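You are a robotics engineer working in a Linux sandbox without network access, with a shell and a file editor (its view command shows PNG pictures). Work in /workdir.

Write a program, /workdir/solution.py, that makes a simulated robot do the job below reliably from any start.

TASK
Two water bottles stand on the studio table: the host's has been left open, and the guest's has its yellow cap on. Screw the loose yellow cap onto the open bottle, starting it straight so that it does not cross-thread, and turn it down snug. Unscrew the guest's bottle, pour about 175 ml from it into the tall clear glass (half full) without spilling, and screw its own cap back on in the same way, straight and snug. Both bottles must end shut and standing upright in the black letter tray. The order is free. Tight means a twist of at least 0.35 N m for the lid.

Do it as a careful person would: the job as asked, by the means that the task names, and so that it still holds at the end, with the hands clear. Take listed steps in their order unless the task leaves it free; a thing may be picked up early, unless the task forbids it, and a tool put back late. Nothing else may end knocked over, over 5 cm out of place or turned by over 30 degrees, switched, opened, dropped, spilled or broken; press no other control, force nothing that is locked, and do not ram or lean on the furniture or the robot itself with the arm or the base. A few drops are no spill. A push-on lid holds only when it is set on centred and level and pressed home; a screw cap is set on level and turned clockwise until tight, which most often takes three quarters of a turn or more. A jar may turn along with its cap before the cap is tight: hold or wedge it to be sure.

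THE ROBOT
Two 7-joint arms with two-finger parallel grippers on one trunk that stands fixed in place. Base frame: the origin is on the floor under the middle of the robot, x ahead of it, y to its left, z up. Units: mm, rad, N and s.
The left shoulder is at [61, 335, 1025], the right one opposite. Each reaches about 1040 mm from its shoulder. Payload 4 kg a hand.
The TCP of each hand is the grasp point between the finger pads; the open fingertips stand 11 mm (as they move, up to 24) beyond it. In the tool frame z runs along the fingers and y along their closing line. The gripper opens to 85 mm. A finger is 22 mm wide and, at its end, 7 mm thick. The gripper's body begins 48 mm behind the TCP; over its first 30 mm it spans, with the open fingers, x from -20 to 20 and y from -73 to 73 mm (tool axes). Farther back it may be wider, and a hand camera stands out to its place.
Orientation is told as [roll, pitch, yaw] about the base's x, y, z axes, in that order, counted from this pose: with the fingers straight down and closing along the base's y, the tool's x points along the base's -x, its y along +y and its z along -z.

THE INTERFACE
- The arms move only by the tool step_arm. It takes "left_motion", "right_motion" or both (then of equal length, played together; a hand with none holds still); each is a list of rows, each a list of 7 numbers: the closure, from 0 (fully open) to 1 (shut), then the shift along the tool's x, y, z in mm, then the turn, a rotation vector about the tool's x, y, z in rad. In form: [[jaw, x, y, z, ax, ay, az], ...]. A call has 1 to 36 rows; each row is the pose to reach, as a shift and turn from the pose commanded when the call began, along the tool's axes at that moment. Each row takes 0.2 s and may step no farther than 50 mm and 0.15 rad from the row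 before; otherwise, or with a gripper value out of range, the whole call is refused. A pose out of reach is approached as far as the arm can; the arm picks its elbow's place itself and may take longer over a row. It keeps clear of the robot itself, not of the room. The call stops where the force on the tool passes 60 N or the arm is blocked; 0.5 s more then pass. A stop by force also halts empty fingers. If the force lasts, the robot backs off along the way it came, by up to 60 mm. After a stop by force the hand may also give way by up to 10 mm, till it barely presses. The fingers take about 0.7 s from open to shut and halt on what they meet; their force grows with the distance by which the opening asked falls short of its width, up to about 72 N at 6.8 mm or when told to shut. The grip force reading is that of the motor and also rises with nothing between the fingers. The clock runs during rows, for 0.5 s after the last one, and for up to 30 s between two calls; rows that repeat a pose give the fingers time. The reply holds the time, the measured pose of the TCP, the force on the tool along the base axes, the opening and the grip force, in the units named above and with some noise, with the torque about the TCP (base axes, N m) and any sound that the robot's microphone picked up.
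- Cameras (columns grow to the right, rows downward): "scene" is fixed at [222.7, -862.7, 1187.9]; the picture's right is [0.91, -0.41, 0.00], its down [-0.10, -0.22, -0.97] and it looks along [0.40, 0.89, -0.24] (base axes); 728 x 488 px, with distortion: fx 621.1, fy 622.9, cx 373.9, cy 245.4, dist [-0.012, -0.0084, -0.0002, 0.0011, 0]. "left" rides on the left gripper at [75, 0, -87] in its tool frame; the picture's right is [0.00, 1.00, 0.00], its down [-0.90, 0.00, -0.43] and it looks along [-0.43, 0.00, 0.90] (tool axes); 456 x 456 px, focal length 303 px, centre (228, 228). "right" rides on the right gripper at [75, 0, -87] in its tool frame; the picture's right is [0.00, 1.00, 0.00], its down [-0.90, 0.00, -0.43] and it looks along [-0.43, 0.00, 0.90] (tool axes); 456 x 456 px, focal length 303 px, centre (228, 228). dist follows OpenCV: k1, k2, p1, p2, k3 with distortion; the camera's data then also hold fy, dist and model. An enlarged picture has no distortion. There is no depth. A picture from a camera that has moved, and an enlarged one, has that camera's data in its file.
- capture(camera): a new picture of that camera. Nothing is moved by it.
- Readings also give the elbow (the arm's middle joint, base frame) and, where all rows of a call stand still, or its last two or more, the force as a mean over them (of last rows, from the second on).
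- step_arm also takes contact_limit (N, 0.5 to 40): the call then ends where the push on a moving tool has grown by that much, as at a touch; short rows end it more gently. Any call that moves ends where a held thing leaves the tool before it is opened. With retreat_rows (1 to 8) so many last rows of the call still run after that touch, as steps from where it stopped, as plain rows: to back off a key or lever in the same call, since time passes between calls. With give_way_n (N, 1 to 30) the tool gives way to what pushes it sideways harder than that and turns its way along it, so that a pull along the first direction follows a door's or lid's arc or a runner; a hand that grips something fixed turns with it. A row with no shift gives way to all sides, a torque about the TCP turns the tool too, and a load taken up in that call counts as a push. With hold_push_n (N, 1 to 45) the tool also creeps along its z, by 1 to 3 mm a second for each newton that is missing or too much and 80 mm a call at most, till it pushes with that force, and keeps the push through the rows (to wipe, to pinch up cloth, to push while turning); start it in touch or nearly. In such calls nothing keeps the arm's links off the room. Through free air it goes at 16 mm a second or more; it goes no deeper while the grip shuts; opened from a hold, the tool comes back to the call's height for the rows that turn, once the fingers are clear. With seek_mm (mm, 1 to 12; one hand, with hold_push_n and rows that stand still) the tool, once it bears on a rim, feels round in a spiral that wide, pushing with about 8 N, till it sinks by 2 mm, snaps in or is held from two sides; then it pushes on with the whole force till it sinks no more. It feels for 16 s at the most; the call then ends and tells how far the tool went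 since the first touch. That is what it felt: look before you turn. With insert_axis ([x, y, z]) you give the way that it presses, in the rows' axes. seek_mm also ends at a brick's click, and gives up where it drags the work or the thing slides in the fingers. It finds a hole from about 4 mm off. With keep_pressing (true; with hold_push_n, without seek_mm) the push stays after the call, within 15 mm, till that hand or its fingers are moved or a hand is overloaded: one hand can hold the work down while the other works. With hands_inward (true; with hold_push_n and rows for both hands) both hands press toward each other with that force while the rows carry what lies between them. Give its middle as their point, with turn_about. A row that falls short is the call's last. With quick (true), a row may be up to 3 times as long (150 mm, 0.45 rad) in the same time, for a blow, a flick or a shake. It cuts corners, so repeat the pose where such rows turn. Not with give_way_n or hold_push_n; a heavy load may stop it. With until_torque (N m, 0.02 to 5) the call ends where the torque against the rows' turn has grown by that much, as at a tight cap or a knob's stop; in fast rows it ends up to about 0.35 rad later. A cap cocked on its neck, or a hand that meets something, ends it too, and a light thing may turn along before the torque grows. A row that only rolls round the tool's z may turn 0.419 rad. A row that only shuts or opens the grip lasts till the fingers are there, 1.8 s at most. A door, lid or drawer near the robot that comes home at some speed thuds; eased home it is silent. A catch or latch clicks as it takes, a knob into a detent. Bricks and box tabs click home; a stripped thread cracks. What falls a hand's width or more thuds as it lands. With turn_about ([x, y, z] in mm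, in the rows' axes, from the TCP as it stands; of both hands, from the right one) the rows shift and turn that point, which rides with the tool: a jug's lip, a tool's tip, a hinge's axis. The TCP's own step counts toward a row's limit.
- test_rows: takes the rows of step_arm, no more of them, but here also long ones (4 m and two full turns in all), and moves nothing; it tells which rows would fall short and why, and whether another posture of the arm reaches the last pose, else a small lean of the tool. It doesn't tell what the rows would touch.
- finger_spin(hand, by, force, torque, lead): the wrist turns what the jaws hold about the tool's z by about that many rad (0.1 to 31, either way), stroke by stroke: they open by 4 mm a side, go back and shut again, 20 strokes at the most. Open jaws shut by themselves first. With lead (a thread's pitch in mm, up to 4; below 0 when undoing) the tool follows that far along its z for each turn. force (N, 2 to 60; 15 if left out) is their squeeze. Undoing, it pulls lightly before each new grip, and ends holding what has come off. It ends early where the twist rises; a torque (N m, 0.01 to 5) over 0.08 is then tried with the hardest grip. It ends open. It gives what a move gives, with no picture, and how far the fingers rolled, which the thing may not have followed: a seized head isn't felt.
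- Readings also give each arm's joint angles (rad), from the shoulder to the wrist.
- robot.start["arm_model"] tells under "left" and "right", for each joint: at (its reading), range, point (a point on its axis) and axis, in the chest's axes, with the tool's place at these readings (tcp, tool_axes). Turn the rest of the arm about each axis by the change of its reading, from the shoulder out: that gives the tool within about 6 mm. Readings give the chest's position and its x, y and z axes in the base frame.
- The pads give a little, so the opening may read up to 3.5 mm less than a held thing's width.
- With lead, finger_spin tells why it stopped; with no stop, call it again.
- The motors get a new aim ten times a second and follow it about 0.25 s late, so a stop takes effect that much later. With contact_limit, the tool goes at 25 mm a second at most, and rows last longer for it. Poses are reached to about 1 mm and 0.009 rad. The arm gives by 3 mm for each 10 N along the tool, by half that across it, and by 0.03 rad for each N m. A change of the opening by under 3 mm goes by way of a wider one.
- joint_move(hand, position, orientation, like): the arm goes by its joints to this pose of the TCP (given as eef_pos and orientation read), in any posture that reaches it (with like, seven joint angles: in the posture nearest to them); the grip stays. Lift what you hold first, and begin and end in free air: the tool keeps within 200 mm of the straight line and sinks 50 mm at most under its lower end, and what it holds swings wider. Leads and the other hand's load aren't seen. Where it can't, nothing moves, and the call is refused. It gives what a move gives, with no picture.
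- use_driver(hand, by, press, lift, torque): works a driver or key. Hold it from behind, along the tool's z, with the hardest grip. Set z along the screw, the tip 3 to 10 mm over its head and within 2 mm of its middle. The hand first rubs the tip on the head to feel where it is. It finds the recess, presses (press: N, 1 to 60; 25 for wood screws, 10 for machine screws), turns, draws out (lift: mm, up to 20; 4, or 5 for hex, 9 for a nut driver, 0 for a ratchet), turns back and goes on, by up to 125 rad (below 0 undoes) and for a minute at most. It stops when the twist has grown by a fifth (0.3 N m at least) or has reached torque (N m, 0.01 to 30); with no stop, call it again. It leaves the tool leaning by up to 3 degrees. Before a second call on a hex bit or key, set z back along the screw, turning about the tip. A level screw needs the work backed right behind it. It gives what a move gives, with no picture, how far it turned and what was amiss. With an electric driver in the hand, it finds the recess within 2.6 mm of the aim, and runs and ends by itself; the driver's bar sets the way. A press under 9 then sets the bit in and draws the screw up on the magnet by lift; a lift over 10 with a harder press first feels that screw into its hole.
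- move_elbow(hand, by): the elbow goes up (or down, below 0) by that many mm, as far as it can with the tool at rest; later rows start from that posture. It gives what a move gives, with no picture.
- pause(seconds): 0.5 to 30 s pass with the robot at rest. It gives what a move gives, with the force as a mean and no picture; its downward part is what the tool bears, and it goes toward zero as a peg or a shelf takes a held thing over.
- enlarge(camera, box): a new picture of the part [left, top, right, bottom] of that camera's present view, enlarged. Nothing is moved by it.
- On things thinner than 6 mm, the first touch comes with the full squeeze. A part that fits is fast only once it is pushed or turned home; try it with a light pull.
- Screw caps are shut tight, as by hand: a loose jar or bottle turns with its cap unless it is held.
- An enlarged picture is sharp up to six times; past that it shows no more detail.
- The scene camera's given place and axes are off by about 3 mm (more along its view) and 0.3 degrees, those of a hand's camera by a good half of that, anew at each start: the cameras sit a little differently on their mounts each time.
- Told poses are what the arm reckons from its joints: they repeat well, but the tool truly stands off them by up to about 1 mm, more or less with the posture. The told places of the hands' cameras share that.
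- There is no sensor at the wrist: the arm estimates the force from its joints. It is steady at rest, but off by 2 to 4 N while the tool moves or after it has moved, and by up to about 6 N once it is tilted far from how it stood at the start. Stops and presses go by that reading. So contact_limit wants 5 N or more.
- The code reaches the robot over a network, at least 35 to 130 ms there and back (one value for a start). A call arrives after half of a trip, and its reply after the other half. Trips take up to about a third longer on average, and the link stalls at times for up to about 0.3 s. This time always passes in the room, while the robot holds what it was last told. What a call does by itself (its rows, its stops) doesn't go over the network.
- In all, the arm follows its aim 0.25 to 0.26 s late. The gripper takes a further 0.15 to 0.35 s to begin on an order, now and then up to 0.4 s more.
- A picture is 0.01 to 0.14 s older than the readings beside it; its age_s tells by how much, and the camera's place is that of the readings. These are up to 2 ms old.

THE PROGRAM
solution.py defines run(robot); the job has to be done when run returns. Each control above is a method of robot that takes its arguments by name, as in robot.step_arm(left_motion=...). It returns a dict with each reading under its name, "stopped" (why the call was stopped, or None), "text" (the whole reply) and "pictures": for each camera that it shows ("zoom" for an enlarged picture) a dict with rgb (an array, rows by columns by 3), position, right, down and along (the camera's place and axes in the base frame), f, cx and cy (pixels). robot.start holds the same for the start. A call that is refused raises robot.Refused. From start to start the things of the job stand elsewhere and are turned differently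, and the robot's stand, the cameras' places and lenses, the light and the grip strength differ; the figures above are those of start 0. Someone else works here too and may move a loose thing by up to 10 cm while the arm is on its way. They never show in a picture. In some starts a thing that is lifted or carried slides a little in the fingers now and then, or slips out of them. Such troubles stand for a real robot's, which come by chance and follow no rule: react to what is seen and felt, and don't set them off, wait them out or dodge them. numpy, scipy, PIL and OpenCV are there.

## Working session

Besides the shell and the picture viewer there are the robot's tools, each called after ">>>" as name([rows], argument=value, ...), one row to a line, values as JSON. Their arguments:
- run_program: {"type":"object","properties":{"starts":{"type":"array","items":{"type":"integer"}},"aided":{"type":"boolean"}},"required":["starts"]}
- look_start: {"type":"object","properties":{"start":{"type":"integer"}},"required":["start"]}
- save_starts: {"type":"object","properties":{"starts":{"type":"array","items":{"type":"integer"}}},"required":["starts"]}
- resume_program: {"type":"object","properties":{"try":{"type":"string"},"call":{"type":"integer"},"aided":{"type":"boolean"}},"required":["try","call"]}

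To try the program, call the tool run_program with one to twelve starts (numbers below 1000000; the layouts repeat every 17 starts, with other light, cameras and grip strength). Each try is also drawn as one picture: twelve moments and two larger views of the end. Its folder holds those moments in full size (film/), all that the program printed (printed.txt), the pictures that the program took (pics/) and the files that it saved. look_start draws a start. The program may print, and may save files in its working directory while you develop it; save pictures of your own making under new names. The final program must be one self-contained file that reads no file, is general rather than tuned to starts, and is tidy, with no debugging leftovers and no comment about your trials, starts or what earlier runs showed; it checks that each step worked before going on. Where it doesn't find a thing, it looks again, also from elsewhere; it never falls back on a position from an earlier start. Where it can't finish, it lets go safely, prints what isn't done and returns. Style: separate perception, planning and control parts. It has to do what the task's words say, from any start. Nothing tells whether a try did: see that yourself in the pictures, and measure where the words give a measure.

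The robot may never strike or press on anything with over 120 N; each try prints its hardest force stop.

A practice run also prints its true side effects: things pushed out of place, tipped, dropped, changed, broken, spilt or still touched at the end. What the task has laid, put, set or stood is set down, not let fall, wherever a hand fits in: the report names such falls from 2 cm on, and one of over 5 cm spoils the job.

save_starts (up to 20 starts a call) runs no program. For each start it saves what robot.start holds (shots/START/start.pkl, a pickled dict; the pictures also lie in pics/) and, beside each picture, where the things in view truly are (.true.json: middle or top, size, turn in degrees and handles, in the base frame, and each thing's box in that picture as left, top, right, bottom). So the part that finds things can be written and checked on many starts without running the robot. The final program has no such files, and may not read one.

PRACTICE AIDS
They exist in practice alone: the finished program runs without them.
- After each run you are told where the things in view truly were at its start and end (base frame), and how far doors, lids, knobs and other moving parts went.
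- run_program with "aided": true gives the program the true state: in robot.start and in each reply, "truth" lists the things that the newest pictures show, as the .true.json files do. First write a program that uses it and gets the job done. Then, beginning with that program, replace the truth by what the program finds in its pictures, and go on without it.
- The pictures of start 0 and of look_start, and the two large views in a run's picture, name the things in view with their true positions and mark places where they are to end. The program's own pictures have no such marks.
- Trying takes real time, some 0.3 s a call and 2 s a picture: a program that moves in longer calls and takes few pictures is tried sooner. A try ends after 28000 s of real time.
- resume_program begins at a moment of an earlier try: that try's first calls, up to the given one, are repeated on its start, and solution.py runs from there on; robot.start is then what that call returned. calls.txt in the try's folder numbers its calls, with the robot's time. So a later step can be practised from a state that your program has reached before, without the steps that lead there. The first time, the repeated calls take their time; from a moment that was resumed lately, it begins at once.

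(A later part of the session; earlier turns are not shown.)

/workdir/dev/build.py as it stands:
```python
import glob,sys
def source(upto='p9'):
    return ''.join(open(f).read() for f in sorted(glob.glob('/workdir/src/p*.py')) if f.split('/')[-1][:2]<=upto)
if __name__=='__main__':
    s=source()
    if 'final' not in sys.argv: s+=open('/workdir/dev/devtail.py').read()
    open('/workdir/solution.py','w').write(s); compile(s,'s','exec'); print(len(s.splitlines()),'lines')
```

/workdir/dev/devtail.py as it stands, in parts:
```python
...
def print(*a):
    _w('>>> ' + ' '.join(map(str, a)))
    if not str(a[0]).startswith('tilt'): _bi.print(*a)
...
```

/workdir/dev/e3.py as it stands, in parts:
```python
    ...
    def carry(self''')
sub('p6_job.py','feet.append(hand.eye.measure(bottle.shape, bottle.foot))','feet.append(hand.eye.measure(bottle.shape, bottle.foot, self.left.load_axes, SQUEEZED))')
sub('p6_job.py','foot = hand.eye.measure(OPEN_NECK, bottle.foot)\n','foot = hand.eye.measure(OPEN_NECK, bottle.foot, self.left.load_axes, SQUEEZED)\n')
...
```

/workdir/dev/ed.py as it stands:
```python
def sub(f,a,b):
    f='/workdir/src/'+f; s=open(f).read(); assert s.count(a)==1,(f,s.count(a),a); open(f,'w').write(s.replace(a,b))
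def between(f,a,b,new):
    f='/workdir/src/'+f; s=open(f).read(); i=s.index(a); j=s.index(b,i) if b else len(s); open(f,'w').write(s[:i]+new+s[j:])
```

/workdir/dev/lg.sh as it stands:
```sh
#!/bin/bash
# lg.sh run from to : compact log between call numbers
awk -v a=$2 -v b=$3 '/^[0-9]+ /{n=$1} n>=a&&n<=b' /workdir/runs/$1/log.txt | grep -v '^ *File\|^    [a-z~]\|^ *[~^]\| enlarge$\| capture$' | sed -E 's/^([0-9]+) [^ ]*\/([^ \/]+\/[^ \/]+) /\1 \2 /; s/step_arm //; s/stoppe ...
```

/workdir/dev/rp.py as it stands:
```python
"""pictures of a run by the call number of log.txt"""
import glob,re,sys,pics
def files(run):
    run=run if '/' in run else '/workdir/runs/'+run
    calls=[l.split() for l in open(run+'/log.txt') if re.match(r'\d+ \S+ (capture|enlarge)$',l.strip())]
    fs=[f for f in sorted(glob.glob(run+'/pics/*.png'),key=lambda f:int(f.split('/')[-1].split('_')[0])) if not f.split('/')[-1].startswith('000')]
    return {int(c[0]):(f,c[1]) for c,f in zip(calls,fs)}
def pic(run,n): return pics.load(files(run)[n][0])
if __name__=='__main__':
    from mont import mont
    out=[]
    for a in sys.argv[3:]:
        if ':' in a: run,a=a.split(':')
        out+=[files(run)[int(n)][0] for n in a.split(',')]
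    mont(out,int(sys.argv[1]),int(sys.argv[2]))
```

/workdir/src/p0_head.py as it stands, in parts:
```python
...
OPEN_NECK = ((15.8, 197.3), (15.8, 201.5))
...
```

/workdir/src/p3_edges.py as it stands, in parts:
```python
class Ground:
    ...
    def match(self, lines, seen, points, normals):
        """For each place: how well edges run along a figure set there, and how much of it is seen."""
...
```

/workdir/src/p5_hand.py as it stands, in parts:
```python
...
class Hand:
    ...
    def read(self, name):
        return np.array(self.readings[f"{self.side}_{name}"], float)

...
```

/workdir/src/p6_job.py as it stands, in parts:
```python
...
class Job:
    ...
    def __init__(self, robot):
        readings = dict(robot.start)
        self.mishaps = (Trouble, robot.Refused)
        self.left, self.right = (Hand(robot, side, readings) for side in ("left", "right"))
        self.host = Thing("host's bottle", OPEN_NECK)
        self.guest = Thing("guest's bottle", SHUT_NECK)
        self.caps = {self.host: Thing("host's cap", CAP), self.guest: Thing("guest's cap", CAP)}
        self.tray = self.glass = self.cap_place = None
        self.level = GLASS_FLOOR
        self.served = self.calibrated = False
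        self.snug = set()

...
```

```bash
        raise Trouble("the bottle and the glass do not stay in their places")

    def tilt(self, yaw, end, step):
        """Turn the held bottle over the glass to a tilt."""
        hand = self.left
        start = np.arctan2(hand.load_axes[:, 2] @ heading(yaw + np.pi / 2), hand.load_axes[2, 2])
        hand.go(*pour_pose(hand.load, self.glass, yaw, start))
        hand.follow([pour_pose(hand.load, self.glass, yaw, start + share * (end - start))
                     for share in ease(abs(end - start) / step)])

    def fill_glass(self, yaw):
        """Tilt on, in ever smaller steps, until the glass shows the wanted level."""
        eye, middle = self.right.eye, self.glass + GLASS_HEIGHT / 2 * UP
        before = eye.close(middle, 190)
        glass = locate_glass(before, self.glass, 15)
        if glass is None or gap(glass, self.glass) > 12:
            raise Trouble("the glass is not under the bottle")
        tilt = READY_TILT + deg(6)
        while self.level < POUR_LEVEL - 1.5 and tilt < MOST_TILT:
            tilt += np.clip(0.7 * (POUR_LEVEL - self.level) / LEVEL_PER_TILT, deg(0.3), deg(3))
            self.tilt(yaw, tilt, deg(1.2))
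            self.left.pause(2.0)
            least = np.interp(np.degrees(tilt), (76, 82, 86), (13, 35, 60))
            self.level = water_level(before, eye.close(middle, 190), glass, max(self.level - 3, least), 118)
            print(f"tilt {np.degrees(tilt):.1f} level {self.level}")
        self.served = True
        return before, glass

    def pour(self, bottle):
        """Pour from the open, held bottle and stand it in the tray again."""
        hand = self.left
        yaw = self.bring_to_glass(bottle)
        try:
            self.tilt(yaw, READY_TILT, deg(4))
            hand.check_load()
            before, glass = self.fill_glass(yaw)
        finally:
            if hand.load:
                self.tilt(yaw, READY_TILT, deg(5))
                hand.pause(1.5)
                self.tilt(yaw, 0.0, deg(4))
        view = self.right.eye.close(self.glass + GLASS_HEIGHT / 2 * UP, 190)
        self.level = water_level(before, view, glass, self.level - 6, self.level + 12)
        print(f"The glass holds about {np.pi * GLASS_BORE ** 2 * (self.level - GLASS_FLOOR) / 1e3:.0f} ml.")
        self.rest(self.right)
        foot, yaw = bottle.foot, plan_hold(bottle.foot, self.obstacles(bottle))
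        if self.check_tray():
            foot, yaw = plan_spot(self.tray, (0, 60), self.obstacles(bottle))
        hand.check_load()
        hand.carry([at_height(foot, POUR_CARRY)], yaw)
        hand.set_down(foot)
        self.regrip(bottle)

    # The job

    def cap_host(self):
        if self.host not in self.snug:
            self.shut(self.host)

    def serve_guest(self):
        bottle, hand = self.guest, self.right
        if self.served:
            return
        if hand.load and hand.load.thing is not self.caps[bottle]:
            self.lay_cap_down()
        self.hold_in_tray(bottle)
        if bottle.shape is SHUT_NECK:
            self.unscrew(bottle)
        elif not hand.load:
            self.fetch_cap(bottle)
            self.hold_in_tray(bottle)
        self.pour(bottle)

    def cap_guest(self):
        if self.guest not in self.snug and self.guest.shape is OPEN_NECK:
            self.shut(self.guest)

    def tidy(self):
        """See that both bottles still stand in the tray, and bring back one that does not."""
        self.put_back()
        self.rest(self.left)
        self.rest(self.right)
        self.check_tray()
        for bottle in (self.host, self.guest):
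            if not self.spot(self.right, bottle):
                self.look_round(bottle)
            if not self.in_tray(bottle):
                self.hold_in_tray(bottle)
                self.put_back()
                self.rest(self.left)

    def recover(self):
        """Bring both hands to where any step can begin; a cap that is free stays in the hand."""
        hand = self.right
        if hand.load and hand.position[2] < SAFE_HEIGHT - 20 and hand.feel(hand.position + 14 * UP, limit=8):
            hand.release(LOOSE_ON_CAP)
        hand.withdraw()
        if self.tray:
            self.rest(hand)
            self.put_back()

    def persist(self, step):
        """Do a step, beginning it anew when something goes wrong; returns whether it got done."""
        for _ in range(ATTEMPTS):
            try:
                step()
                return True
            except self.mishaps as mishap:
                print(f"Trouble: {mishap}.")
            for _ in range(3):
                try:
                    self.recover()
                    break
                except self.mishaps as mishap:
                    print(f"Trouble: {mishap}.")
        return False

    def left_undone(self):
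        undone = [] if self.served else ["the glass is not poured"]
        for bottle in (self.host, self.guest):
            if bottle not in self.snug:
                undone.append(f"the {bottle.name} has not been shut snug")
            if self.tray is None or bottle.foot is None or not self.in_tray(bottle):
                undone.append(f"the {bottle.name} is not in the tray")
        return undone


def run(robot):
    job = Job(robot)
    checked = job.persist(job.survey)
    if checked:
        for step in (job.cap_host, job.serve_guest, job.cap_guest):
            job.persist(step)
        if job.right.load:
            job.persist(job.lay_cap_down)
        checked = job.persist(job.tidy)
    undone = job.left_undone() + ["the bottles could not be checked"] * (not checked)
    print("Not done: " + "; ".join(undone) + "." if undone else "The job is done.")
EOF
python3 - <<'EOF'
import re
s=open('/workdir/dev/devtail.py').read()
s=s.replace("            r = getattr(s._r, name)(**k)\n","            try: r = getattr(s._r, name)(**k)\n            except s.Refused as e: _w(f'{_N[0]} {_who()} {name} REFUSED {e} {str(k)[:200]}'); raise\n")
s=s.replace("def print(*a): _w('>>> ' + ' '.join(map(str, a))); _bi.print(*a)","def print(*a):\n    _w('>>> ' + ' '.join(map(str, a)))\n    if not str(a[0]).startswith('tilt'): _bi.print(*a)")
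open('/workdir/dev/devtail.py','w').write(s)
EOF
python3 build.py; python3 -m pyflakes ../solution.py 2>&1 | head
```

```text
1627 lines
python3.13: No module named pyflakes
```

```bash
cd /workdir/dev; python3 - <<'EOF'
from ed import *
sub('p6_job.py','self.snug = set()','self.snug = {self.guest}')
sub('p6_job.py','if self.guest not in self.snug and self.guest.shape is OPEN_NECK:','if self.guest not in self.snug:')
EOF
python3 build.py
```

```text
1627 lines
```

>>> run_program(starts=[2,3,4,5,6], aided=true)

```text
start 2: the program ran to its end; ended at 290 s after 170 calls; force stops 0; side effects: water/cap is still touched; picture: runs/013_start2/film.png
truly, at the start (base frame, mm): water bottle middle [580.0, -311.0, 856.0], turned 90.0 degrees; letter tray middle [520.0, 0.0, 782.0], turned 0.0 degrees; water bottle middle [630.0, 230.0, 856.0], turned -129.0 degrees; tall glass middle [626.0, 401.0, 825.0], turned 6.0 degrees; lid middle [630.0, 230.0, 960.0], turned -129.0 degrees; music fader middle [480.0, -735.0, 788.0], slid to 0.0 (shut 0.0, open 60.0); guest fader middle [540.0, -635.0, 788.0], slid to 60.0 (shut 0.0, open 60.0)
truly, at the end (base frame, mm): water bottle middle [567.0, -104.0, 860.0], turned 74.0 degrees; letter tray middle [520.0, 0.0, 782.0], turned 0.0 degrees; water bottle middle [650.0, 229.0, 878.0], turned -129.0 degrees; tall glass middle [626.0, 401.0, 825.0], turned 6.0 degrees; lid middle [668.0, 230.0, 980.0], turned -129.0 degrees; guest boom swivel middle [704.0, 171.0, 847.0], turned to -0.0 degrees (shut 0.0, open 40.0); sticky notes middle [730.0, 285.0, 755.0], turned -84.0 degrees; guest boom arm middle [960.0, 216.0, 948.0], turned to -0.0 degrees (shut 0.0, open 45.0); highlighter middle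 [702.0, 419.0, 758.0], turned 8.0 degrees; marker pen middle [760.0, 410.0, 758.0], turned -5.0 degrees; highlighter cap middle [696.0, 466.0, 759.0], turned 8.0 degrees; index card middle [730.0, 0.0, 750.0], its own corners [[689.0, 61.0, 750.0], [695.0, -66.0, 750.0], [771.0, -62.0, 750.0], [765.0, 65.0, 750.0]], 100% lying open; marker pen cap middle [765.0, 456.0, 759.0], turned -5.0 degrees; lid middle [567.0, -104.0, 964.0], turned 153.0 degrees; sponge middle [710.0, 550.0, 766.0]; square pot middle [1024.0, 107.0, 815.0], turned -103.0 degrees
truly, parts that move: music fader slides from 0 (shut) to 60 (open) mm: 0 at the start, 0 to 0 on the way, 0 at the end; guest fader slides from 0 (shut) to 60 (open) mm: 60 at the start, 60 to 60 on the way, 60 at the end; guest boom swivel turns from 0 (shut) to 40 (open) degrees: -0 at the start, -0 to -0 on the way, -0 at the end; dial turns from 0 (shut) to 355 (open) degrees: 0 at the start, 0 to 0 on the way, 0 at the end; host boom swivel turns from 0 (shut) to 40 (open) degrees: -0 at the start, -0 to -0 on the way, -0 at the end; guest mute button slides from 0 (shut) to 2 (open) mm: -0 at the start, -0 to -0 on the way, -0 at the end; guest gain knob turns from 0 (shut) to 270 (open) degrees: 135 at the start, 135 to 135 on the way, 135 at the end; host boom arm turns from 0 (shut) to 45 (open) degrees: -0 at the start, -0 to -0 on the way, -0 at the end
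.74 N m.
The guest's bottle has slid by 4.2 mm and 15.3 degrees.
Trouble: the guest's bottle is sliding out of the left hand.
Trouble: the left hand did not get through: out of reach.
Trouble: the left hand did not get through: out of reach.
Trouble: the left hand did not get through: out of reach.
Trouble: the right hand did not get through: out of reach.
Trouble: the left hand did not get through: out of reach.
Trouble: the left hand did not get through: out of reach.
Trouble: the left hand did not get through: out of reach.
Trouble: the right hand did not get through: out of reach.
Trouble: the left hand did not get through: out of reach.
Trouble: the left hand did not get through: out of reach.
Trouble: the left hand did not get through: out of reach.
Trouble: the right hand did not get through: out of reach.
Trouble: the left hand did not get through: out of reach.
Trouble: the left hand did not get through: out of reach.
Trouble: the left hand did not get through: out of reach.
Trouble: the right hand did not get through: out of reach.
Trouble: the left hand did not get through: out of reach.
Trouble: the left hand did not get through: out of reach.
Trouble: the left hand did not get through: out of reach.
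Trouble: the left hand did not get through: out of reach.
Trouble: the left hand did not get through: out of reach.
Trouble: the left hand did not get through: out of reach.
Trouble: the left hand did not get through: out of reach.
Trouble: the left hand did not get through: out of reach.
Trouble: the left hand did not get through: out of reach.
Trouble: the left hand did not get through: out of reach.
Trouble: the left hand did not get through: out of reach.
Trouble: the left hand did not get through: out of reach.
Trouble: the left hand did not get through: out of reach.
Trouble: the left hand did not get through: out of reach.
Trouble: the left hand did not get through: out of reach.
Trouble: the left hand did not get through: out of reach.
Trouble: the left hand did not get through: out of reach.
Trouble: the left hand did not get through: out of reach.
Trouble: the left hand did not get through: out of reach.
Trouble: the left hand did not get through: out of reach.
Trouble: the left hand did not get through: out of reach.
Trouble: the left hand did not get through: out of reach.
Trouble: the left hand did not get through: out of reach.
Not done: the glass is not poured; the guest's bottle is not in the tray; the bottles could not be checked.

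start 3: the program ran to its end; ended at 700 s after 367 calls; force stops 0; side effects: none; picture: runs/013_start3/film.png
truly, at the start (base frame, mm): water bottle middle [584.0, -368.0, 856.0], turned 15.0 degrees; letter tray middle [570.0, -50.0, 782.0], turned 0.0 degrees; water bottle middle [657.0, 201.0, 856.0], turned 175.0 degrees; tall glass middle [452.0, 237.0, 825.0], turned -3.0 degrees; lid middle [657.0, 201.0, 960.0], turned 175.0 degrees; lid middle [500.0, -320.0, 756.0], turned -90.0 degrees; guest boom swivel middle [754.0, 121.0, 847.0], turned to -0.0 degrees (shut 0.0, open 40.0)
truly, at the end (base frame, mm): water bottle middle [621.0, -150.0, 860.0], turned 31.0 degrees; letter tray middle [570.0, -50.0, 782.0], turned 0.0 degrees; water bottle middle [566.0, 3.0, 860.0], turned 166.0 degrees; tall glass middle [452.0, 237.0, 825.0], turned -3.0 degrees
truly, parts that move: guest boom swivel turns from 0 (shut) to 40 (open) degrees: -0 at the start, -0 to -0 on the way, -0 at the end; host boom swivel turns from 0 (shut) to 40 (open) degrees: -0 at the start, -0 to -0 on the way, -0 at the end; guest fader slides from 0 (shut) to 60 (open) mm: 60 at the start, 60 to 60 on the way, 60 at the end; guest mute button slides from 0 (shut) to 2 (open) mm: -0 at the start, -0 to -0 on the way, -0 at the end; guest gain knob turns from 0 (shut) to 270 (open) degrees: 135 at the start, 135 to 135 on the way, 135 at the end; host fader slides from 0 (shut) to 60 (open) mm: 60 at the start, 60 to 60 on the way, 60 at the end; host boom arm turns from 0 (shut) to 45 (open) degrees: -0 at the start, -0 to -0 on the way, -0 at the end; guest boom arm turns from 0 (shut) to 45 (open) degrees: -0 at the start, -0 to -0 on the way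, -0 at the end
The host's cap has slid by 1.0 mm and 1.2 degrees.
The host's bottle is shut: 273 degrees, 0.59 N m.
The guest's cap has slid by 7.2 mm and 12.3 degrees.
The glass holds about 169 ml.
The guest's bottle has slid by 1.3 mm and 1.3 degrees.
The guest's cap has slid by 2.3 mm and 1.3 degrees.
The guest's cap has slid by 15.6 mm and 13.9 degrees.
Trouble: the cap does not go onto the guest's bottle.
The guest's cap has slid by 4.4 mm and 0.2 degrees.
The guest's cap has slid by 1.5 mm and 5.6 degrees.
Trouble: the cap does not go onto the guest's bottle.
The guest's cap has slid by 5.9 mm and -6.2 degrees.
The guest's cap has slid by 1.6 mm and 4.8 degrees.
Trouble: the cap does not go onto the guest's bottle.
The guest's cap has slid by 13.7 mm and -4.6 degrees.
The guest's cap has slid by 1.4 mm and 2.1 degrees.
Trouble: the cap does not go onto the guest's bottle.
The guest's cap has slid by 11.0 mm and -2.1 degrees.
The guest's cap has slid by 1.3 mm and 1.3 degrees.
Trouble: the cap does not go onto the guest's bottle.
Not done: the guest's bottle has not been shut snug.

start 4: the program ran to its end; ended at 886 s after 480 calls; force stops 0; side effects: water/cap is still touched; picture: runs/013_start4/film.png
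truly, at the start (base frame, mm): water bottle middle [603.0, -262.0, 856.0], turned 63.0 degrees; letter tray middle [570.0, 0.0, 782.0], turned 0.0 degrees; water bottle middle [536.0, 241.0, 856.0], turned 132.0 degrees; tall glass middle [678.0, 453.0, 825.0], turned 158.0 degrees; lid middle [536.0, 241.0, 960.0], turned 132.0 degrees
truly, at the end (base frame, mm): water bottle middle [592.0, -100.0, 860.0], turned 81.0 degrees; letter tray middle [571.0, 0.0, 782.0], turned 0.0 degrees; water bottle middle [519.0, 49.0, 860.0], turned 129.0 degrees; tall glass middle [678.0, 453.0, 825.0], turned 158.0 degrees; lid middle [317.0, -303.0, 1296.0], turned -73.0 degrees
truly, parts that move: dial turns from 0 (shut) to 355 (open) degrees: 0 at the start, 0 to 0 on the way, 0 at the end; guest boom swivel turns from 0 (shut) to 40 (open) degrees: -0 at the start, -0 to -0 on the way, -0 at the end; host boom swivel turns from 0 (shut) to 40 (open) degrees: -0 at the start, -0 to -0 on the way, -0 at the end; guest fader slides from 0 (shut) to 60 (open) mm: 60 at the start, 60 to 60 on the way, 60 at the end; guest mute button slides from 0 (shut) to 2 (open) mm: -0 at the start, -0 to -0 on the way, -0 at the end; guest gain knob turns from 0 (shut) to 270 (open) degrees: 135 at the start, 135 to 135 on the way, 135 at the end; host boom arm turns from 0 (shut) to 45 (open) degrees: -0 at the start, -0 to -0 on the way, -0 at the end; host fader slides from 0 (shut) to 60 (open) mm: 60 at the start, 60 to 60 on the way, 60 at the end
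The host's bottle has slid by 36.6 mm and -2.8 degrees.
Trouble: the host's bottle is sliding out of the left hand.
Trouble: the host's bottle slipped out of the left hand.
The host's bottle is 14 mm from where it was.
The host's cap has slid by 4.4 mm and 7.8 degrees.
Trouble: the cap does not go onto the host's bottle.
Trouble: the cap does not go onto the host's bottle.
Trouble: the cap does not go onto the host's bottle.
Trouble: the cap does not go onto the host's bottle.
The guest's cap has slid by 9.3 mm and 21.5 degrees.
The glass holds about 173 ml.
The guest's cap has slid by 3.6 mm and 3.1 degrees.
Trouble: the guest's cap is not to be seen in the right hand.
The guest's cap has slid by 11.9 mm and 10.9 degrees.
The guest's cap has slid by 34.0 mm and 32.3 degrees.
Trouble: the cap does not go onto the guest's bottle.
The guest's cap has slid by 86.0 mm and -6.5 degrees.
Trouble: the guest's cap is not to be seen in the right hand.
The guest's cap has slid by 3.8 mm and 16.7 degrees.
The guest's cap has slid by 39.8 mm and 19.7 degrees.
Trouble: the cap does not go onto the guest's bottle.
Trouble: the guest's cap is not to be seen in the right hand.
Trouble: the right hand did not get through: out of reach.
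Trouble: the right hand did not get through: out of reach.
Trouble: the right hand did not get through: out of reach.
Trouble: the right hand did not get through: out of reach.
Trouble: the right hand did not get through: out of reach.
Trouble: the right hand did not get through: out of reach.
Trouble: the right hand did not get through: out of reach.
Trouble: the right hand did not get through: out of reach.
Trouble: the right hand did not get through: out of reach.
Trouble: the right hand did not get through: out of reach.
Trouble: the right hand did not get through: out of reach.
Trouble: the right hand did not get through: out of reach.
Trouble: the right hand did not get through: out of reach.
Trouble: the right hand did not get through: out of reach.
Trouble: the right hand did not get through: out of reach.
Trouble: the right hand did not get through: out of reach.
Trouble: the right hand did not get through: out of reach.
Trouble: the right hand did not get through: out of reach.
Trouble: the right hand did not get through: out of reach.
Not done: the host's bottle has not been shut snug; the guest's bottle has not been shut snug.

start 5: the program ran to its end; ended at 680 s after 337 calls; force stops 0; side effects: water/cap is still touched; picture: runs/013_start5/film.png
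truly, at the start (base frame, mm): water bottle middle [499.0, -348.0, 856.0], turned 90.0 degrees; letter tray middle [470.0, -50.0, 782.0], turned 0.0 degrees; water bottle middle [431.0, 191.0, 856.0], turned -111.0 degrees; tall glass middle [491.0, 319.0, 825.0], turned -110.0 degrees; lid middle [431.0, 191.0, 960.0], turned -111.0 degrees; guest boom swivel middle [654.0, 121.0, 847.0], turned to -0.0 degrees (shut 0.0, open 40.0); sticky notes middle [680.0, 235.0, 755.0], turned -84.0 degrees
truly, at the end (base frame, mm): water bottle middle [521.0, -154.0, 860.0], turned 111.0 degrees; letter tray middle [471.0, -51.0, 782.0], turned 0.0 degrees; water bottle middle [437.0, -5.0, 860.0], turned -121.0 degrees; tall glass middle [491.0, 319.0, 825.0], turned -110.0 degrees; lid middle [317.0, -305.0, 1296.0], turned 59.0 degrees; lid middle [521.0, -154.0, 964.0], turned 176.0 degrees
truly, parts that move: guest boom swivel turns from 0 (shut) to 40 (open) degrees: -0 at the start, -0 to -0 on the way, -0 at the end; dial turns from 0 (shut) to 355 (open) degrees: 0 at the start, 0 to 0 on the way, 0 at the end; host boom swivel turns from 0 (shut) to 40 (open) degrees: -0 at the start, -0 to -0 on the way, -0 at the end; guest fader slides from 0 (shut) to 60 (open) mm: 60 at the start, 60 to 60 on the way, 60 at the end; guest mute button slides from 0 (shut) to 2 (open) mm: -0 at the start, -0 to -0 on the way, -0 at the end; guest gain knob turns from 0 (shut) to 270 (open) degrees: 135 at the start, 135 to 135 on the way, 135 at the end; host boom arm turns from 0 (shut) to 45 (open) degrees: -0 at the start, -0 to -0 on the way, -0 at the end
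Trouble: the cap does not go onto the host's bottle.
The host's bottle is shut: 275 degrees, 0.56 N m.
The guest's cap has slid by 9.2 mm and 23.7 degrees.
The guest's bottle has slid by 1.0 mm and -0.4 degrees.
The guest's bottle has slid by 6.7 mm and 0.7 degrees.
The glass holds about 283 ml.
The guest's bottle has slid by 6.6 mm and -0.7 degrees.
The guest's bottle has slid by 2.5 mm and 0.1 degrees.
The guest's cap has slid by 28.8 mm and 21.5 degrees.
The guest's cap has slid by 32.3 mm and 30.0 degrees.
Trouble: the cap does not go onto the guest's bottle.
The guest's cap has slid by 80.0 mm and 40.8 degrees.
Trouble: the neck of the guest's bottle cannot be made out.
Trouble: the right hand did not get through: out of reach.
Trouble: the right hand did not get through: out of reach.
Trouble: the right hand did not get through: out of reach.
The guest's cap has slid by 11.4 mm and 39.4 degrees.
Trouble: the right hand did not get through: out of reach.
The guest's cap has slid by 6.1 mm and 33.2 degrees.
Trouble: the right hand did not get through: out of reach.
Trouble: the right hand did not get through: out of reach.
Trouble: the right hand did not get through: out of reach.
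The guest's cap has slid by 6.8 mm and 26.9 degrees.
Trouble: the right hand did not get through: out of reach.
Trouble: the right hand did not get through: out of reach.
Trouble: the right hand did not get through: out of reach.
Trouble: the right hand did not get through: out of reach.
Trouble: the right hand did not get through: out of reach.
Trouble: the right hand did not get through: out of reach.
Trouble: the right hand did not get through: out of reach.
Not done: the guest's bottle has not been shut snug.

start 6: the program ran to its end; ended at 716 s after 343 calls; force stops 0; side effects: none; picture: runs/013_start6/film.png
truly, at the start (base frame, mm): water bottle middle [591.0, -337.0, 856.0], turned -105.0 degrees; letter tray middle [520.0, -50.0, 782.0], turned 0.0 degrees; water bottle middle [637.0, 196.0, 856.0], turned -14.0 degrees; tall glass middle [476.0, 216.0, 825.0], turned 24.0 degrees; lid middle [637.0, 196.0, 960.0], turned -14.0 degrees
truly, at the end (base frame, mm): water bottle middle [570.0, -149.0, 860.0], turned -90.0 degrees; letter tray middle [520.0, -50.0, 782.0], turned 0.0 degrees; water bottle middle [469.0, -52.0, 860.0], turned -14.0 degrees; tall glass middle [476.0, 216.0, 825.0], turned 24.0 degrees; lid middle [570.0, -149.0, 964.0], turned 165.0 degrees
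truly, parts that move: guest boom swivel turns from 0 (shut) to 40 (open) degrees: -0 at the start, -0 to -0 on the way, -0 at the end; host boom swivel turns from 0 (shut) to 40 (open) degrees: -0 at the start, -0 to -0 on the way, -0 at the end; guest fader slides from 0 (shut) to 60 (open) mm: 60 at the start, 60 to 60 on the way, 60 at the end; guest mute button slides from 0 (shut) to 2 (open) mm: -0 at the start, -0 to -0 on the way, -0 at the end; guest gain knob turns from 0 (shut) to 270 (open) degrees: 135 at the start, 135 to 135 on the way, 135 at the end; host boom arm turns from 0 (shut) to 45 (open) degrees: -0 at the start, -0 to -0 on the way, -0 at the end; guest boom arm turns from 0 (shut) to 45 (open) degrees: -0 at the start, -0 to -0 on the way, -0 at the end; dial turns from 0 (shut) to 355 (open) degrees: 0 at the start, 0 to 0 on the way, 0 at the end
The host's bottle is shut: 287 degrees, 0.60 N m.
The guest's cap has slid by 7.9 mm and 15.7 degrees.
Trouble: no way to pour.
Trouble: no way to pour.
Trouble: no way to pour.
Trouble: no way to pour.
Trouble: no way to pour.
The guest's cap has slid by 7.9 mm and 6.6 degrees.
The guest's cap has slid by 0.8 mm and 2.4 degrees.
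Trouble: the right hand did not get hold of the guest's cap.
Trouble: no way to reach the cap.
Trouble: no way to reach the cap.
Trouble: no way to reach the cap.
Trouble: no way to reach the cap.
Not done: the glass is not poured; the guest's bottle has not been shut snug.
```

```bash
cd /workdir; cat > dev/sl.py <<'EOF'
"""slides of a run: the log lines round each '>>> ... slid'"""
import sys,re
for run in sys.argv[2:]:
    L=open(f'/workdir/runs/{run}/log.txt').read().split('\n'); k=0
    print('==',run)
    for i,l in enumerate(L):
        if 'has slid' in l and k<int(sys.argv[1]):
            k+=1
            who='lid' if 'cap has' in l else 'water'
            mv=[x for x in L[:i] if re.match(r'\d+ .*(step_arm|joint_move)',x)][-1]
            tr=[x.strip() for x in L[max(0,i-12):i] if 'TRUE '+who in x][-1:]
            m=re.match(r'(\d+) \S*?([^/ ]+/[^/ ]+) \S+ (\S+ p\[[^]]*\]).* (w\S+ g\S+)',mv)
            print(*m.groups(),'|',*tr,'|',L[i-1].strip()[-48:],'|',l[l.index('by'):])
EOF
python3 dev/sl.py 5 013_start2 013_start3 013_start4 013_start5 013_start6
```

```text
== 013_start2
114 lift/carry L p[627.8 227.8 1012.7] w31.3 g62 | TRUE water bottle [630.0, 229.0, 892.0] tilt 0 yaw -129.0 | .5 1.3 230.0] d[-1.8 1.3 2.7] tilt -0.8 sup 0.67 | by 4.2 mm and 15.3 degrees.
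== 013_start3
60 swing/try_swing R p[619.2 -149.2 1100.1] w31.2 g67 | TRUE lid [620.0, -150.0, 1081.0] tilt 0 yaw 57.0 | [0.5 1.5 24.6] d[0.6 1.5 -0.9] tilt 2.3 sup 0.62 | by 1.0 mm and 1.2 degrees.
137 unscrew/go R p[571.2 -3.7 1057.6] w31.2 g68 | TRUE lid [569.0, -4.0, 1038.0] tilt 1 yaw 109.0 | 2.3 1.5 25.5] d[-5.4 1.5 4.9] tilt -0.6 sup 0.66 | by 7.2 mm and 12.3 degrees.
199 set_down/carry L p[568.7 0.0 894.3] w62.0 g66 | TRUE water bottle [568.0, 1.0, 885.0] tilt 0 yaw 169.0 | 2 -0.1 22.4] d[0.9 -0.1 -1.6] tilt -0.5 sup 0.82 | by 1.3 mm and 1.3 degrees.
212 swing/try_swing R p[567.7 5.7 1099.3] w31.2 g66 | TRUE lid [566.0, 5.0, 1082.0] tilt 1 yaw 106.0 | 5 1.4 23.3] d[-1.3 1.4 -2.1] tilt -11.6 sup 0.63 | by 2.3 mm and 1.3 degrees.
216 seat_cap/go R p[564.6 6.6 1002.9] w31.2 g66 | TRUE lid [567.0, 7.0, 985.0] tilt 13 yaw 106.0 | 2.2 1.3 37.4] d[-6.2 1.3 14.3] tilt 1.0 sup 0.53 | by 15.6 mm and 13.9 degrees.
== 013_start4
28 lift/carry L p[604.3 -263.6 902.7] w53.6 g12 | TRUE water bottle [602.0, -262.0, 857.0] tilt 0 yaw 56.0 | -1.2 19.8] d[-13.9 -1.1 -9.2] tilt -2.6 sup 1.00 | by 36.6 mm and -2.8 degrees.
79 swing/try_swing R p[590.4 -100.1 1100.1] w31.6 g53 | TRUE lid [589.0, -100.0, 1081.0] tilt 0 yaw 104.0 | .4 -0.7 21.9] d[3.3 -0.7 -3.8] tilt 8.4 sup 0.60 | by 4.4 mm and 7.8 degrees.
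234 unscrew/go R p[523.0 41.1 1058.1] w31.6 g66 | TRUE lid [523.0, 41.0, 1038.0] tilt 2 yaw 69.0 | [0.6 0.1 26.6] d[-6.8 0.1 6.3] tilt 1.0 sup 0.68 | by 9.3 mm and 21.5 degrees.
311 swing/try_swing R p[518.5 49.1 1099.4] w31.2 g65 | TRUE lid [518.0, 49.0, 1084.0] tilt 3 yaw 62.0 | .6 0.4 27.2] d[-5.5 0.4 1.1] tilt -17.3 sup 0.63 | by 3.6 mm and 3.1 degrees.
337 swing/try_swing R p[519.3 48.5 1101.0] w31.2 g65 | TRUE lid [518.0, 48.0, 1085.0] tilt 3 yaw 62.0 | .8 0.7 38.7] d[-3.4 0.7 12.1] tilt -9.5 sup 0.55 | by 11.9 mm and 10.9 degrees.
== 013_start5
165 unscrew/go R p[448.9 -7.2 1057.9] w31.3 g71 | TRUE lid [450.0, -7.0, 1039.0] tilt 2 yaw -173.0 | .1 -1.2 23.5] d[-6.9 -1.2 6.0] tilt 0.9 sup 0.63 | by 9.2 mm and 23.7 degrees.
174 bring_to_glass/carry L p[406.3 318.3 1039.9] w62.4 g69 | TRUE water bottle [406.0, 318.0, 1031.0] tilt 3 yaw -126.0 | 8 2.5 10.9] d[-3.3 2.5 -18.7] tilt -4.7 sup 0.92 | by 1.0 mm and -0.4 degrees.
180 pour/tilt L p[412.7 288.4 925.7] w62.4 g68 | TRUE water bottle [405.0, 285.0, 920.0] tilt 55 yaw -93.0 | .0 1.2 19.8] d[-1.4 1.2 -7.6] tilt -3.6 sup 0.87 | by 6.7 mm and 0.7 degrees.
193 swing/try_swing R p[320.2 -300.0 1289.8] w31.3 g71 | TRUE water bottle [409.0, 295.0, 1033.0] tilt 3 yaw -106.0 | 8 2.5 11.0] d[-3.3 2.5 -25.3] tilt -4.9 sup 0.91 | by 6.6 mm and -0.7 degrees.
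197 set_down/carry L p[444.2 -2.0 896.2] w62.4 g68 | TRUE water bottle [444.0, -2.0, 887.0] tilt 2 yaw -116.0 | .9 2.0 9.0] d[-2.4 2.0 -18.6] tilt -4.1 sup 0.89 | by 2.5 mm and 0.1 degrees.
== 013_start6
130 unscrew/go R p[472.6 -53.6 1057.4] w31.3 g53 | TRUE lid [473.0, -54.0, 1038.0] tilt 1 yaw -75.0 | [0.5 1.2 27.2] d[-5.6 1.2 5.4] tilt 0.9 sup 0.68 | by 7.9 mm and 15.7 degrees.
242 swing/try_swing R p[468.7 -50.9 1099.8] w31.3 g54 | TRUE lid [468.0, -51.0, 1080.0] tilt 0 yaw -75.0 | 4.5 1.4 32.5] d[-6.7 1.4 5.5] tilt -8.2 sup 0.62 | by 7.9 mm and 6.6 degrees.
246 seat_cap/go R p[455.2 -50.6 1007.5] w31.3 g54 | TRUE lid [462.0, -50.0, 989.0] tilt 22 yaw -76.0 | .9 1.4 32.8] d[-2.0 1.4 0.8] tilt -12.4 sup 0.59 | by 0.8 mm and 2.4 degrees.
```

```bash
cd /workdir; dev/lg.sh 013_start5 57 100 | grep -v "TRUE letter\|TRUE tall" | cut -c1-130 | head -60; cd dev; python3 rp.py 4 380 013_start4:75,77,80,84 013_start3:132,138,213,217
```

```text
57 pick_cap/go R p[400.0 -323.1 815.9] F[-0 -3 1] Mz-0.02 w49.1 g0 t89/178
   fit_yellow 3 [400.0 -321.5 752.3] d[-0.0 0.9 2.3] tilt -0.0 sup 0.99
59 creep/feel R p[399.6 -321.7 776.0] F[-0 -2 2] Mz0.18 w49.1 g0 t91/182
60 take/set_jaw R p[399.6 -321.6 776.2] F[-0 -2 1] Mz0.11 w31.3 g44 t93/186
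   TRUE lid [400.0, -322.0, 757.0] tilt 0 yaw -91.0
61 take/pause pause L p[521.6 -152.6 869.7] F[2 -0 1] Mz-0.11 w57.2 g41 R p[399.6 -321.6 776.2] F[-0 -2 1] Mz0.11 w31.3 g43 t94/18
   fit_yellow 3 [2.4 -1.2 23.9] d[2.0 -1.2 -2.3] tilt 0.9 sup 0.64
63 pick_cap/go R p[399.8 -321.4 791.4] F[1 -1 1] Mz0.03 w31.3 g44 t95/192
   TRUE lid [400.0, -321.0, 772.0] tilt 0 yaw -91.0
   TRUE lid [399.0, -321.0, 771.0] tilt 0 yaw -91.0
   fit_yellow 3 [2.3 -1.2 24.0] d[0.0 -1.2 0.1] tilt 0.4 sup 0.65
65 withdraw/go R p[399.8 -320.9 1100.0] F[1 -0 0] Mz0.20 w31.3 g44 t100/206
   TRUE lid [400.0, -320.0, 1080.0] tilt 0 yaw -91.0
66 swing/try_swing joint_move R p[519.2 -155.2 1099.9] F[3 -2 1] Mz-0.09 w31.3 g43 t109/229
   TRUE lid [518.0, -155.0, 1080.0] tilt 0 yaw 92.0
   fit_yellow 3 [2.6 -1.2 23.7] d[0.3 -1.2 -0.2] tilt 1.3 sup 0.67
68 seat_cap/go R p[522.5 -155.4 1050.8] F[0 -0 2] Mz0.11 w31.3 g43 t110/235
   TRUE lid [522.0, -155.0, 1031.0] tilt 0 yaw 92.0
   TRUE lid [521.0, -155.0, 1031.0] tilt 0 yaw 92.0
   fit_yellow 2 [520.0 -156.2 754.5] d[0.4 -0.7 0.5] tilt 0.0 sup 1.00
70 seat_cap/go R p[522.2 -156.6 1003.0] F[1 -1 1] Mz-0.02 w31.3 g44 t112/239
   TRUE lid [521.0, -156.0, 983.0] tilt 0 yaw 92.0
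   fit_yellow 3 [2.5 -1.2 23.6] d[0.3 -1.2 -0.3] tilt 0.9 sup 0.63
72 go_exactly/go R p[522.0 -157.0 995.2] F[1 -2 -1] Mz0.01 w31.3 g44 t113/243
   TRUE lid [521.0, -157.0, 975.0] tilt 1 yaw 92.0
73 go_exactly/go R p[522.2 -156.3 993.9] F[1 -2 0] Mz0.01 w31.3 g43 t114/245
   TRUE lid [521.0, -156.0, 974.0] tilt 0 yaw 92.0
74 seat_cap/feel R p[522.5 -155.8 993.5] F[1 -2 1] Mz0.08 w31.3 g44 t115/250 STOP r7 the force on the tool changed by as much as w
75 seat_cap/feel R p[522.6 -156.3 993.7] F[1 -0 3] Mz0.01 w31.3 g43 t117/254 STOP r5 the force on the tool changed by as much as w
   TRUE lid [522.0, -156.0, 974.0] tilt 0 yaw 92.0
76 seat_cap/feel R p[522.5 -156.0 993.7] F[0 -1 3] Mz0.19 w31.3 g43 t119/258 STOP r6 the force on the tool changed by as much as w
>>> Trouble: the cap does not go onto the host's bottle.
77 recover/feel R p[522.8 -156.4 1007.0] F[-0 -1 1] Mz0.03 w31.3 g43 t121/263
   TRUE lid [522.0, -156.0, 987.0] tilt 0 yaw 92.0
78 withdraw/go R p[522.0 -157.1 1100.0] F[-1 -2 0] Mz-0.01 w31.3 g43 t123/267
   TRUE lid [521.0, -157.0, 1080.0] tilt 0 yaw 92.0
79 swing/try_swing joint_move R p[320.0 -300.4 1290.3] F[1 0 2] Mz0.01 w31.3 g43 t127/279
   TRUE lid [326.0, -291.0, 1274.0] tilt 32 yaw -21.0
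80 feel_down/feel L p[521.8 -152.6 869.6] F[2 0 -1] Mz-0.38 w57.2 g41 t129/281 STOP r3 the force on the tool changed by as much as
81 feel_down/feel L p[521.9 -152.6 869.6] F[2 0 -2] Mz-0.20 w57.2 g42 t130/285 STOP r7 the force on the tool changed by as much as
   TRUE water bottle [521.0, -153.0, 861.0] tilt 0 yaw 118.0
82 release/set_jaw L p[521.7 -152.4 869.4] F[2 -0 -1] Mz-0.27 w85.3 g0 t132/288
   TRUE water bottle [520.0, -152.0, 860.0] tilt 0 yaw 118.0
83 withdraw/go L p[453.5 -120.5 870.0] F[1 -0 -3] Mz-0.19 w85.3 g0 t133/290
84 withdraw/go L p[453.4 -120.7 1099.8] F[2 -2 -2] Mz0.07 w85.3 g0 t135/294
   cheapest hold the bottle: -0.4363323129985824
85 swing/try_swing joint_move L p[454.1 -121.8 1099.8] F[2 -2 -1] Mz-0.01 w85.3 g0 t136/295
   fit_yellow 2 [522.7 -155.7 745.3] d[0.6 -2.5 -8.7] tilt -0.0 sup 1.00
87 hold/go L p[453.9 -124.6 894.2] F[3 -3 -0] Mz0.08 w85.3 g0 t138/301
   fit_yellow 2 [525.6 -155.8 752.2] d[3.0 -0.1 -1.8] tilt -0.0 sup 1.00
89 creep/feel L p[525.8 -155.2 868.6] F[0 -0 -1] Mz-0.08 w85.3 g0 t142/310
90 take/set_jaw L p[526.1 -154.9 869.2] F[-0 -0 -2] Mz0.00 w56.7 g42 t144/314
91 take/pause pause L p[526.1 -154.9 869.2] F[-0 -0 -2] Mz-0.02 w56.7 g42 R p[320.2 -300.4 1290.2] F[0 1 1] Mz0.05 w31.3 g43 t145/
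   fit_yellow 2 [-114.4 1.5 14.6] d[-1.7 1.5 -9.1] tilt -0.8 sup 0.95
93 swing/try_swing joint_move R p[525.8 -155.4 1100.1] F[2 -1 -0] Mz0.25 w31.3 g43 t150/330
   TRUE lid [525.0, -155.0, 1080.0] tilt 0 yaw 92.0
   fit_yellow 3 [2.6 -1.2 23.8] d[0.3 -1.2 -0.1] tilt 1.3 sup 0.65
95 seat_cap/go R p[527.4 -156.5 1050.2] F[1 -1 1] Mz0.19 w31.3 g44 t151/335
   TRUE lid [527.0, -156.0, 1030.0] tilt 0 yaw 92.0
   fit_yellow 2 [520.5 -154.7 754.8] d[-5.2 1.0 0.8] tilt 0.0 sup 1.00Traceback (most recent call last):
  File "/workdir/dev/rp.py", line 14, in <module>
    out+=[files(run)[int(n)][0] for n in a.split(',')]
          ~~~~~~~~~~^^^^^^^^
KeyError: 132
```

View /tmp/m.png

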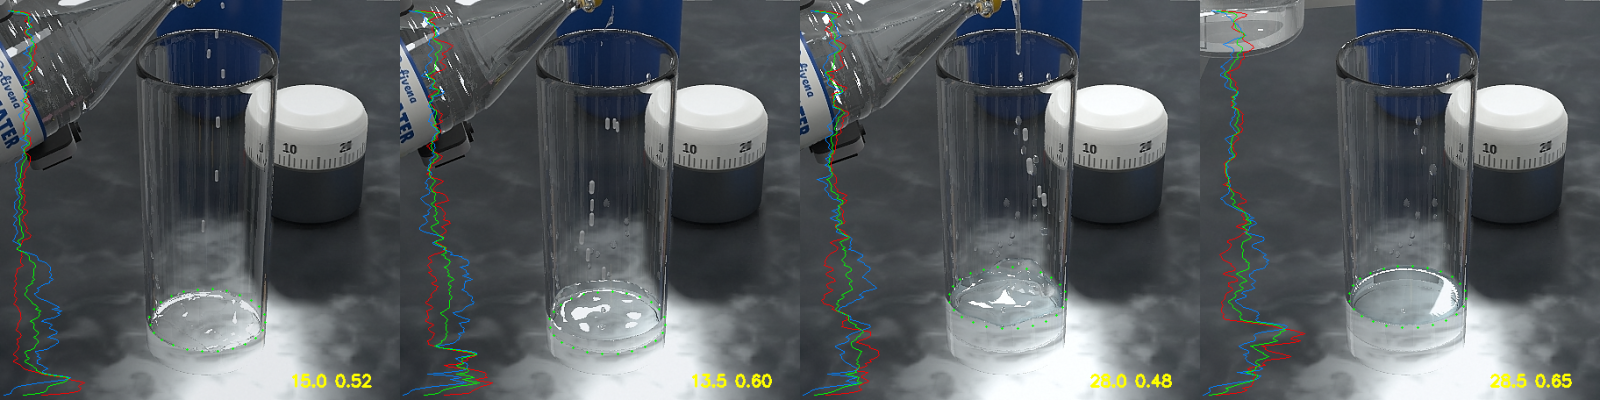

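```bash
cd /workdir; for s in 2 3 4 5 6; do echo == $s; n=$(grep -m1 "fetch_cap/swing" runs/013_start$s/log.txt | cut -d' ' -f1); grep -B12 -m1 "fetch_cap/swing" runs/013_start$s/log.txt | grep "TRUE water" | tail -1; dev/lg.sh 013_start$s $n $((n+6)) | grep -v "TRUE letter\|TRUE tall\|TRUE lid" | cut -c1-100;  grep -m1 -A1 "pick_cap/learn_load" runs/013_start$s/log.txt | tail -1; grep -m1 -A3 "seat_cap/measure_neck" runs/013_start$s/log.txt | grep fit_y; done; grep -h "enlarge$" runs/013_start3/log.txt | grep "unscrew\|seat_cap" | head -12 | cut -c1-80
```

```text
== 2
      TRUE water bottle [566.0, -102.0, 861.0] tilt 0 yaw 78.0
43 swing/try_swing joint_move R p[566.5 -104.8 1052.7] F[-1 -1 -2] Mz0.09 w85.3 g0 t73/130
   fit_yellow 2 [563.7 -102.8 753.1] d[-3.3 2.5 -0.9] tilt -0.0 sup 1.00
46 fetch_cap/calibrate R p[566.9 -105.0 1053.0] F[-0 -1 -1] Mz0.11 w85.3 g0 t77/141
   fit_yellow 2 [564.8 -106.0 753.6] d[-2.2 -0.7 -0.4] tilt 0.0 sup 0.99
48 withdraw/go R p[566.6 -104.5 1100.4] F[-0 -1 -1] Mz-0.15 w85.3 g0 t78/145
49 release/set_jaw R p[566.9 -104.9 1100.0] F[-1 -1 -1] Mz0.10 w49.1 g0 t80/148
   cheapest reach the cap: -0.35893891174177955
      fit_yellow 3 [0.5 -0.8 28.6] d[0.3 -0.8 2.4] tilt 0.8 sup 0.65
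      fit_yellow 2 [563.9 -104.5 752.2] d[-0.1 -0.1 -1.8] tilt -0.0 sup 0.99
== 3
      TRUE water bottle [620.0, -151.0, 860.0] tilt 0 yaw 31.0
42 swing/try_swing joint_move R p[620.8 -150.5 1052.7] F[-0 0 -1] Mz0.38 w85.2 g0 t76/148
   fit_yellow 2 [618.9 -146.9 753.0] d[-1.4 4.0 -1.0] tilt 0.0 sup 1.00
45 fetch_cap/calibrate R p[620.3 -150.7 1052.9] F[-0 0 0] Mz0.16 w85.2 g0 t81/159
   fit_yellow 2 [620.6 -151.7 753.7] d[0.2 -0.7 -0.3] tilt -0.0 sup 0.90
47 withdraw/go R p[620.0 -150.9 1099.8] F[0 0 -2] Mz0.12 w85.2 g0 t82/163
48 release/set_jaw R p[619.8 -151.1 1099.8] F[0 -0 -1] Mz0.12 w49.2 g0 t83/165
   cheapest reach the cap: 0.028833624741543693
      fit_yellow 3 [-0.1 1.5 25.5] d[-0.2 1.5 -0.4] tilt 1.1 sup 0.64
      fit_yellow 2 [619.6 -149.2 754.2] d[0.3 0.2 0.2] tilt 0.0 sup 1.00
== 4
      TRUE water bottle [591.0, -100.0, 861.0] tilt 0 yaw 81.0
61 swing/try_swing joint_move R p[593.2 -100.9 1052.6] F[0 0 -0] Mz-0.05 w85.2 g0 t96/185
   TRUE water bottle [591.0, -99.0, 861.0] tilt 0 yaw 81.0
   fit_yellow 2 [592.9 -98.1 752.7] d[-0.1 3.3 -1.3] tilt -0.0 sup 1.00
64 fetch_cap/calibrate R p[593.1 -101.8 1052.7] F[0 -0 0] Mz-0.07 w85.2 g0 t101/196
   fit_yellow 2 [588.5 -102.6 752.9] d[-4.5 -1.2 -1.1] tilt -0.0 sup 1.00
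66 withdraw/go R p[592.7 -101.0 1100.1] F[-0 0 -0] Mz0.01 w85.2 g0 t102/200
67 release/set_jaw R p[592.7 -101.1 1100.4] F[-1 0 0] Mz-0.01 w49.2 g0 t104/203
   cheapest reach the cap: -0.3810620441794538
      fit_yellow 3 [2.2 0.1 25.7] d[2.3 0.1 0.2] tilt 0.6 sup 0.67
      fit_yellow 2 [590.3 -100.0 754.0] d[0.0 -0.0 0.0] tilt -0.0 sup 1.00
== 5
      TRUE water bottle [520.0, -152.0, 861.0] tilt 1 yaw 118.0
48 swing/try_swing joint_move R p[521.5 -152.1 1053.1] F[0 -1 -1] Mz0.00 w85.3 g0 t76/148
   fit_yellow 2 [518.3 -155.3 754.6] d[-3.2 -2.6 0.6] tilt -0.0 sup 1.00
51 fetch_cap/calibrate R p[521.1 -152.0 1053.0] F[-0 -1 1] Mz0.04 w85.3 g0 t80/160
   TRUE water bottle [520.0, -152.0, 861.0] tilt 0 yaw 118.0
   fit_yellow 2 [521.0 -155.1 754.3] d[-0.5 -2.4 0.3] tilt -0.0 sup 0.86
53 withdraw/go R p[521.0 -152.9 1100.1] F[1 -1 -1] Mz0.08 w85.3 g0 t81/164
54 release/set_jaw R p[521.0 -152.8 1100.4] F[1 -1 -0] Mz0.05 w49.1 g0 t83/166
   cheapest reach the cap: -0.21768697003694693
      fit_yellow 3 [2.4 -1.2 23.9] d[2.0 -1.2 -2.3] tilt 0.9 sup 0.64
      fit_yellow 2 [520.0 -156.2 754.5] d[0.4 -0.7 0.5] tilt 0.0 sup 1.00
== 6
      TRUE water bottle [570.0, -150.0, 861.0] tilt 0 yaw -90.0
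45 swing/try_swing joint_move R p[568.8 -149.7 1052.5] F[-1 -1 -0] Mz0.17 w85.3 g0 t75/143
   fit_yellow 2 [570.0 -149.1 752.8] d[1.2 0.6 -1.2] tilt -0.0 sup 0.99
48 fetch_cap/calibrate R p[568.6 -150.1 1052.2] F[-1 -1 -1] Mz0.02 w85.3 g0 t80/155
   fit_yellow 2 [570.0 -148.3 753.2] d[1.2 1.4 -0.8] tilt -0.0 sup 0.93
50 withdraw/go R p[568.9 -150.1 1100.8] F[-1 -0 -2] Mz-0.03 w85.3 g0 t82/160
51 release/set_jaw R p[568.5 -149.3 1100.6] F[-0 -1 -0] Mz-0.08 w49.1 g0 t83/162
   cheapest reach the cap: -0.21915210409335448
      fit_yellow 3 [-1.5 1.3 26.2] d[-1.1 1.3 0.4] tilt 1.4 sup 0.64
      fit_yellow 2 [569.8 -148.3 753.5] d[-0.3 0.4 -0.5] tilt 0.0 sup 1.00
61 t/shut/seat_cap/check_load/sight_load/close_in_hand/enlarged enlarge
63 t/cap_host/shut/seat_cap/measure_neck/measure/close/enlarged enlarge
65 t/shut/seat_cap/check_load/sight_load/close_in_hand/enlarged enlarge
129 sist/serve_guest/unscrew/measure_neck/measure/close/enlarged enlarge
133 e_guest/unscrew/learn_load/sight_load/close_in_hand/enlarged enlarge
138 e_guest/unscrew/check_load/sight_load/close_in_hand/enlarged enlarge
139 sist/serve_guest/unscrew/measure_neck/measure/close/enlarged enlarge
140 e_guest/unscrew/learn_load/sight_load/close_in_hand/enlarged enlarge
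213 t/shut/seat_cap/check_load/sight_load/close_in_hand/enlarged enlarge
215 /cap_guest/shut/seat_cap/measure_neck/measure/close/enlarged enlarge
217 t/shut/seat_cap/check_load/sight_load/close_in_hand/enlarged enlarge
245 t/shut/seat_cap/check_load/sight_load/close_in_hand/enlarged enlarge
```

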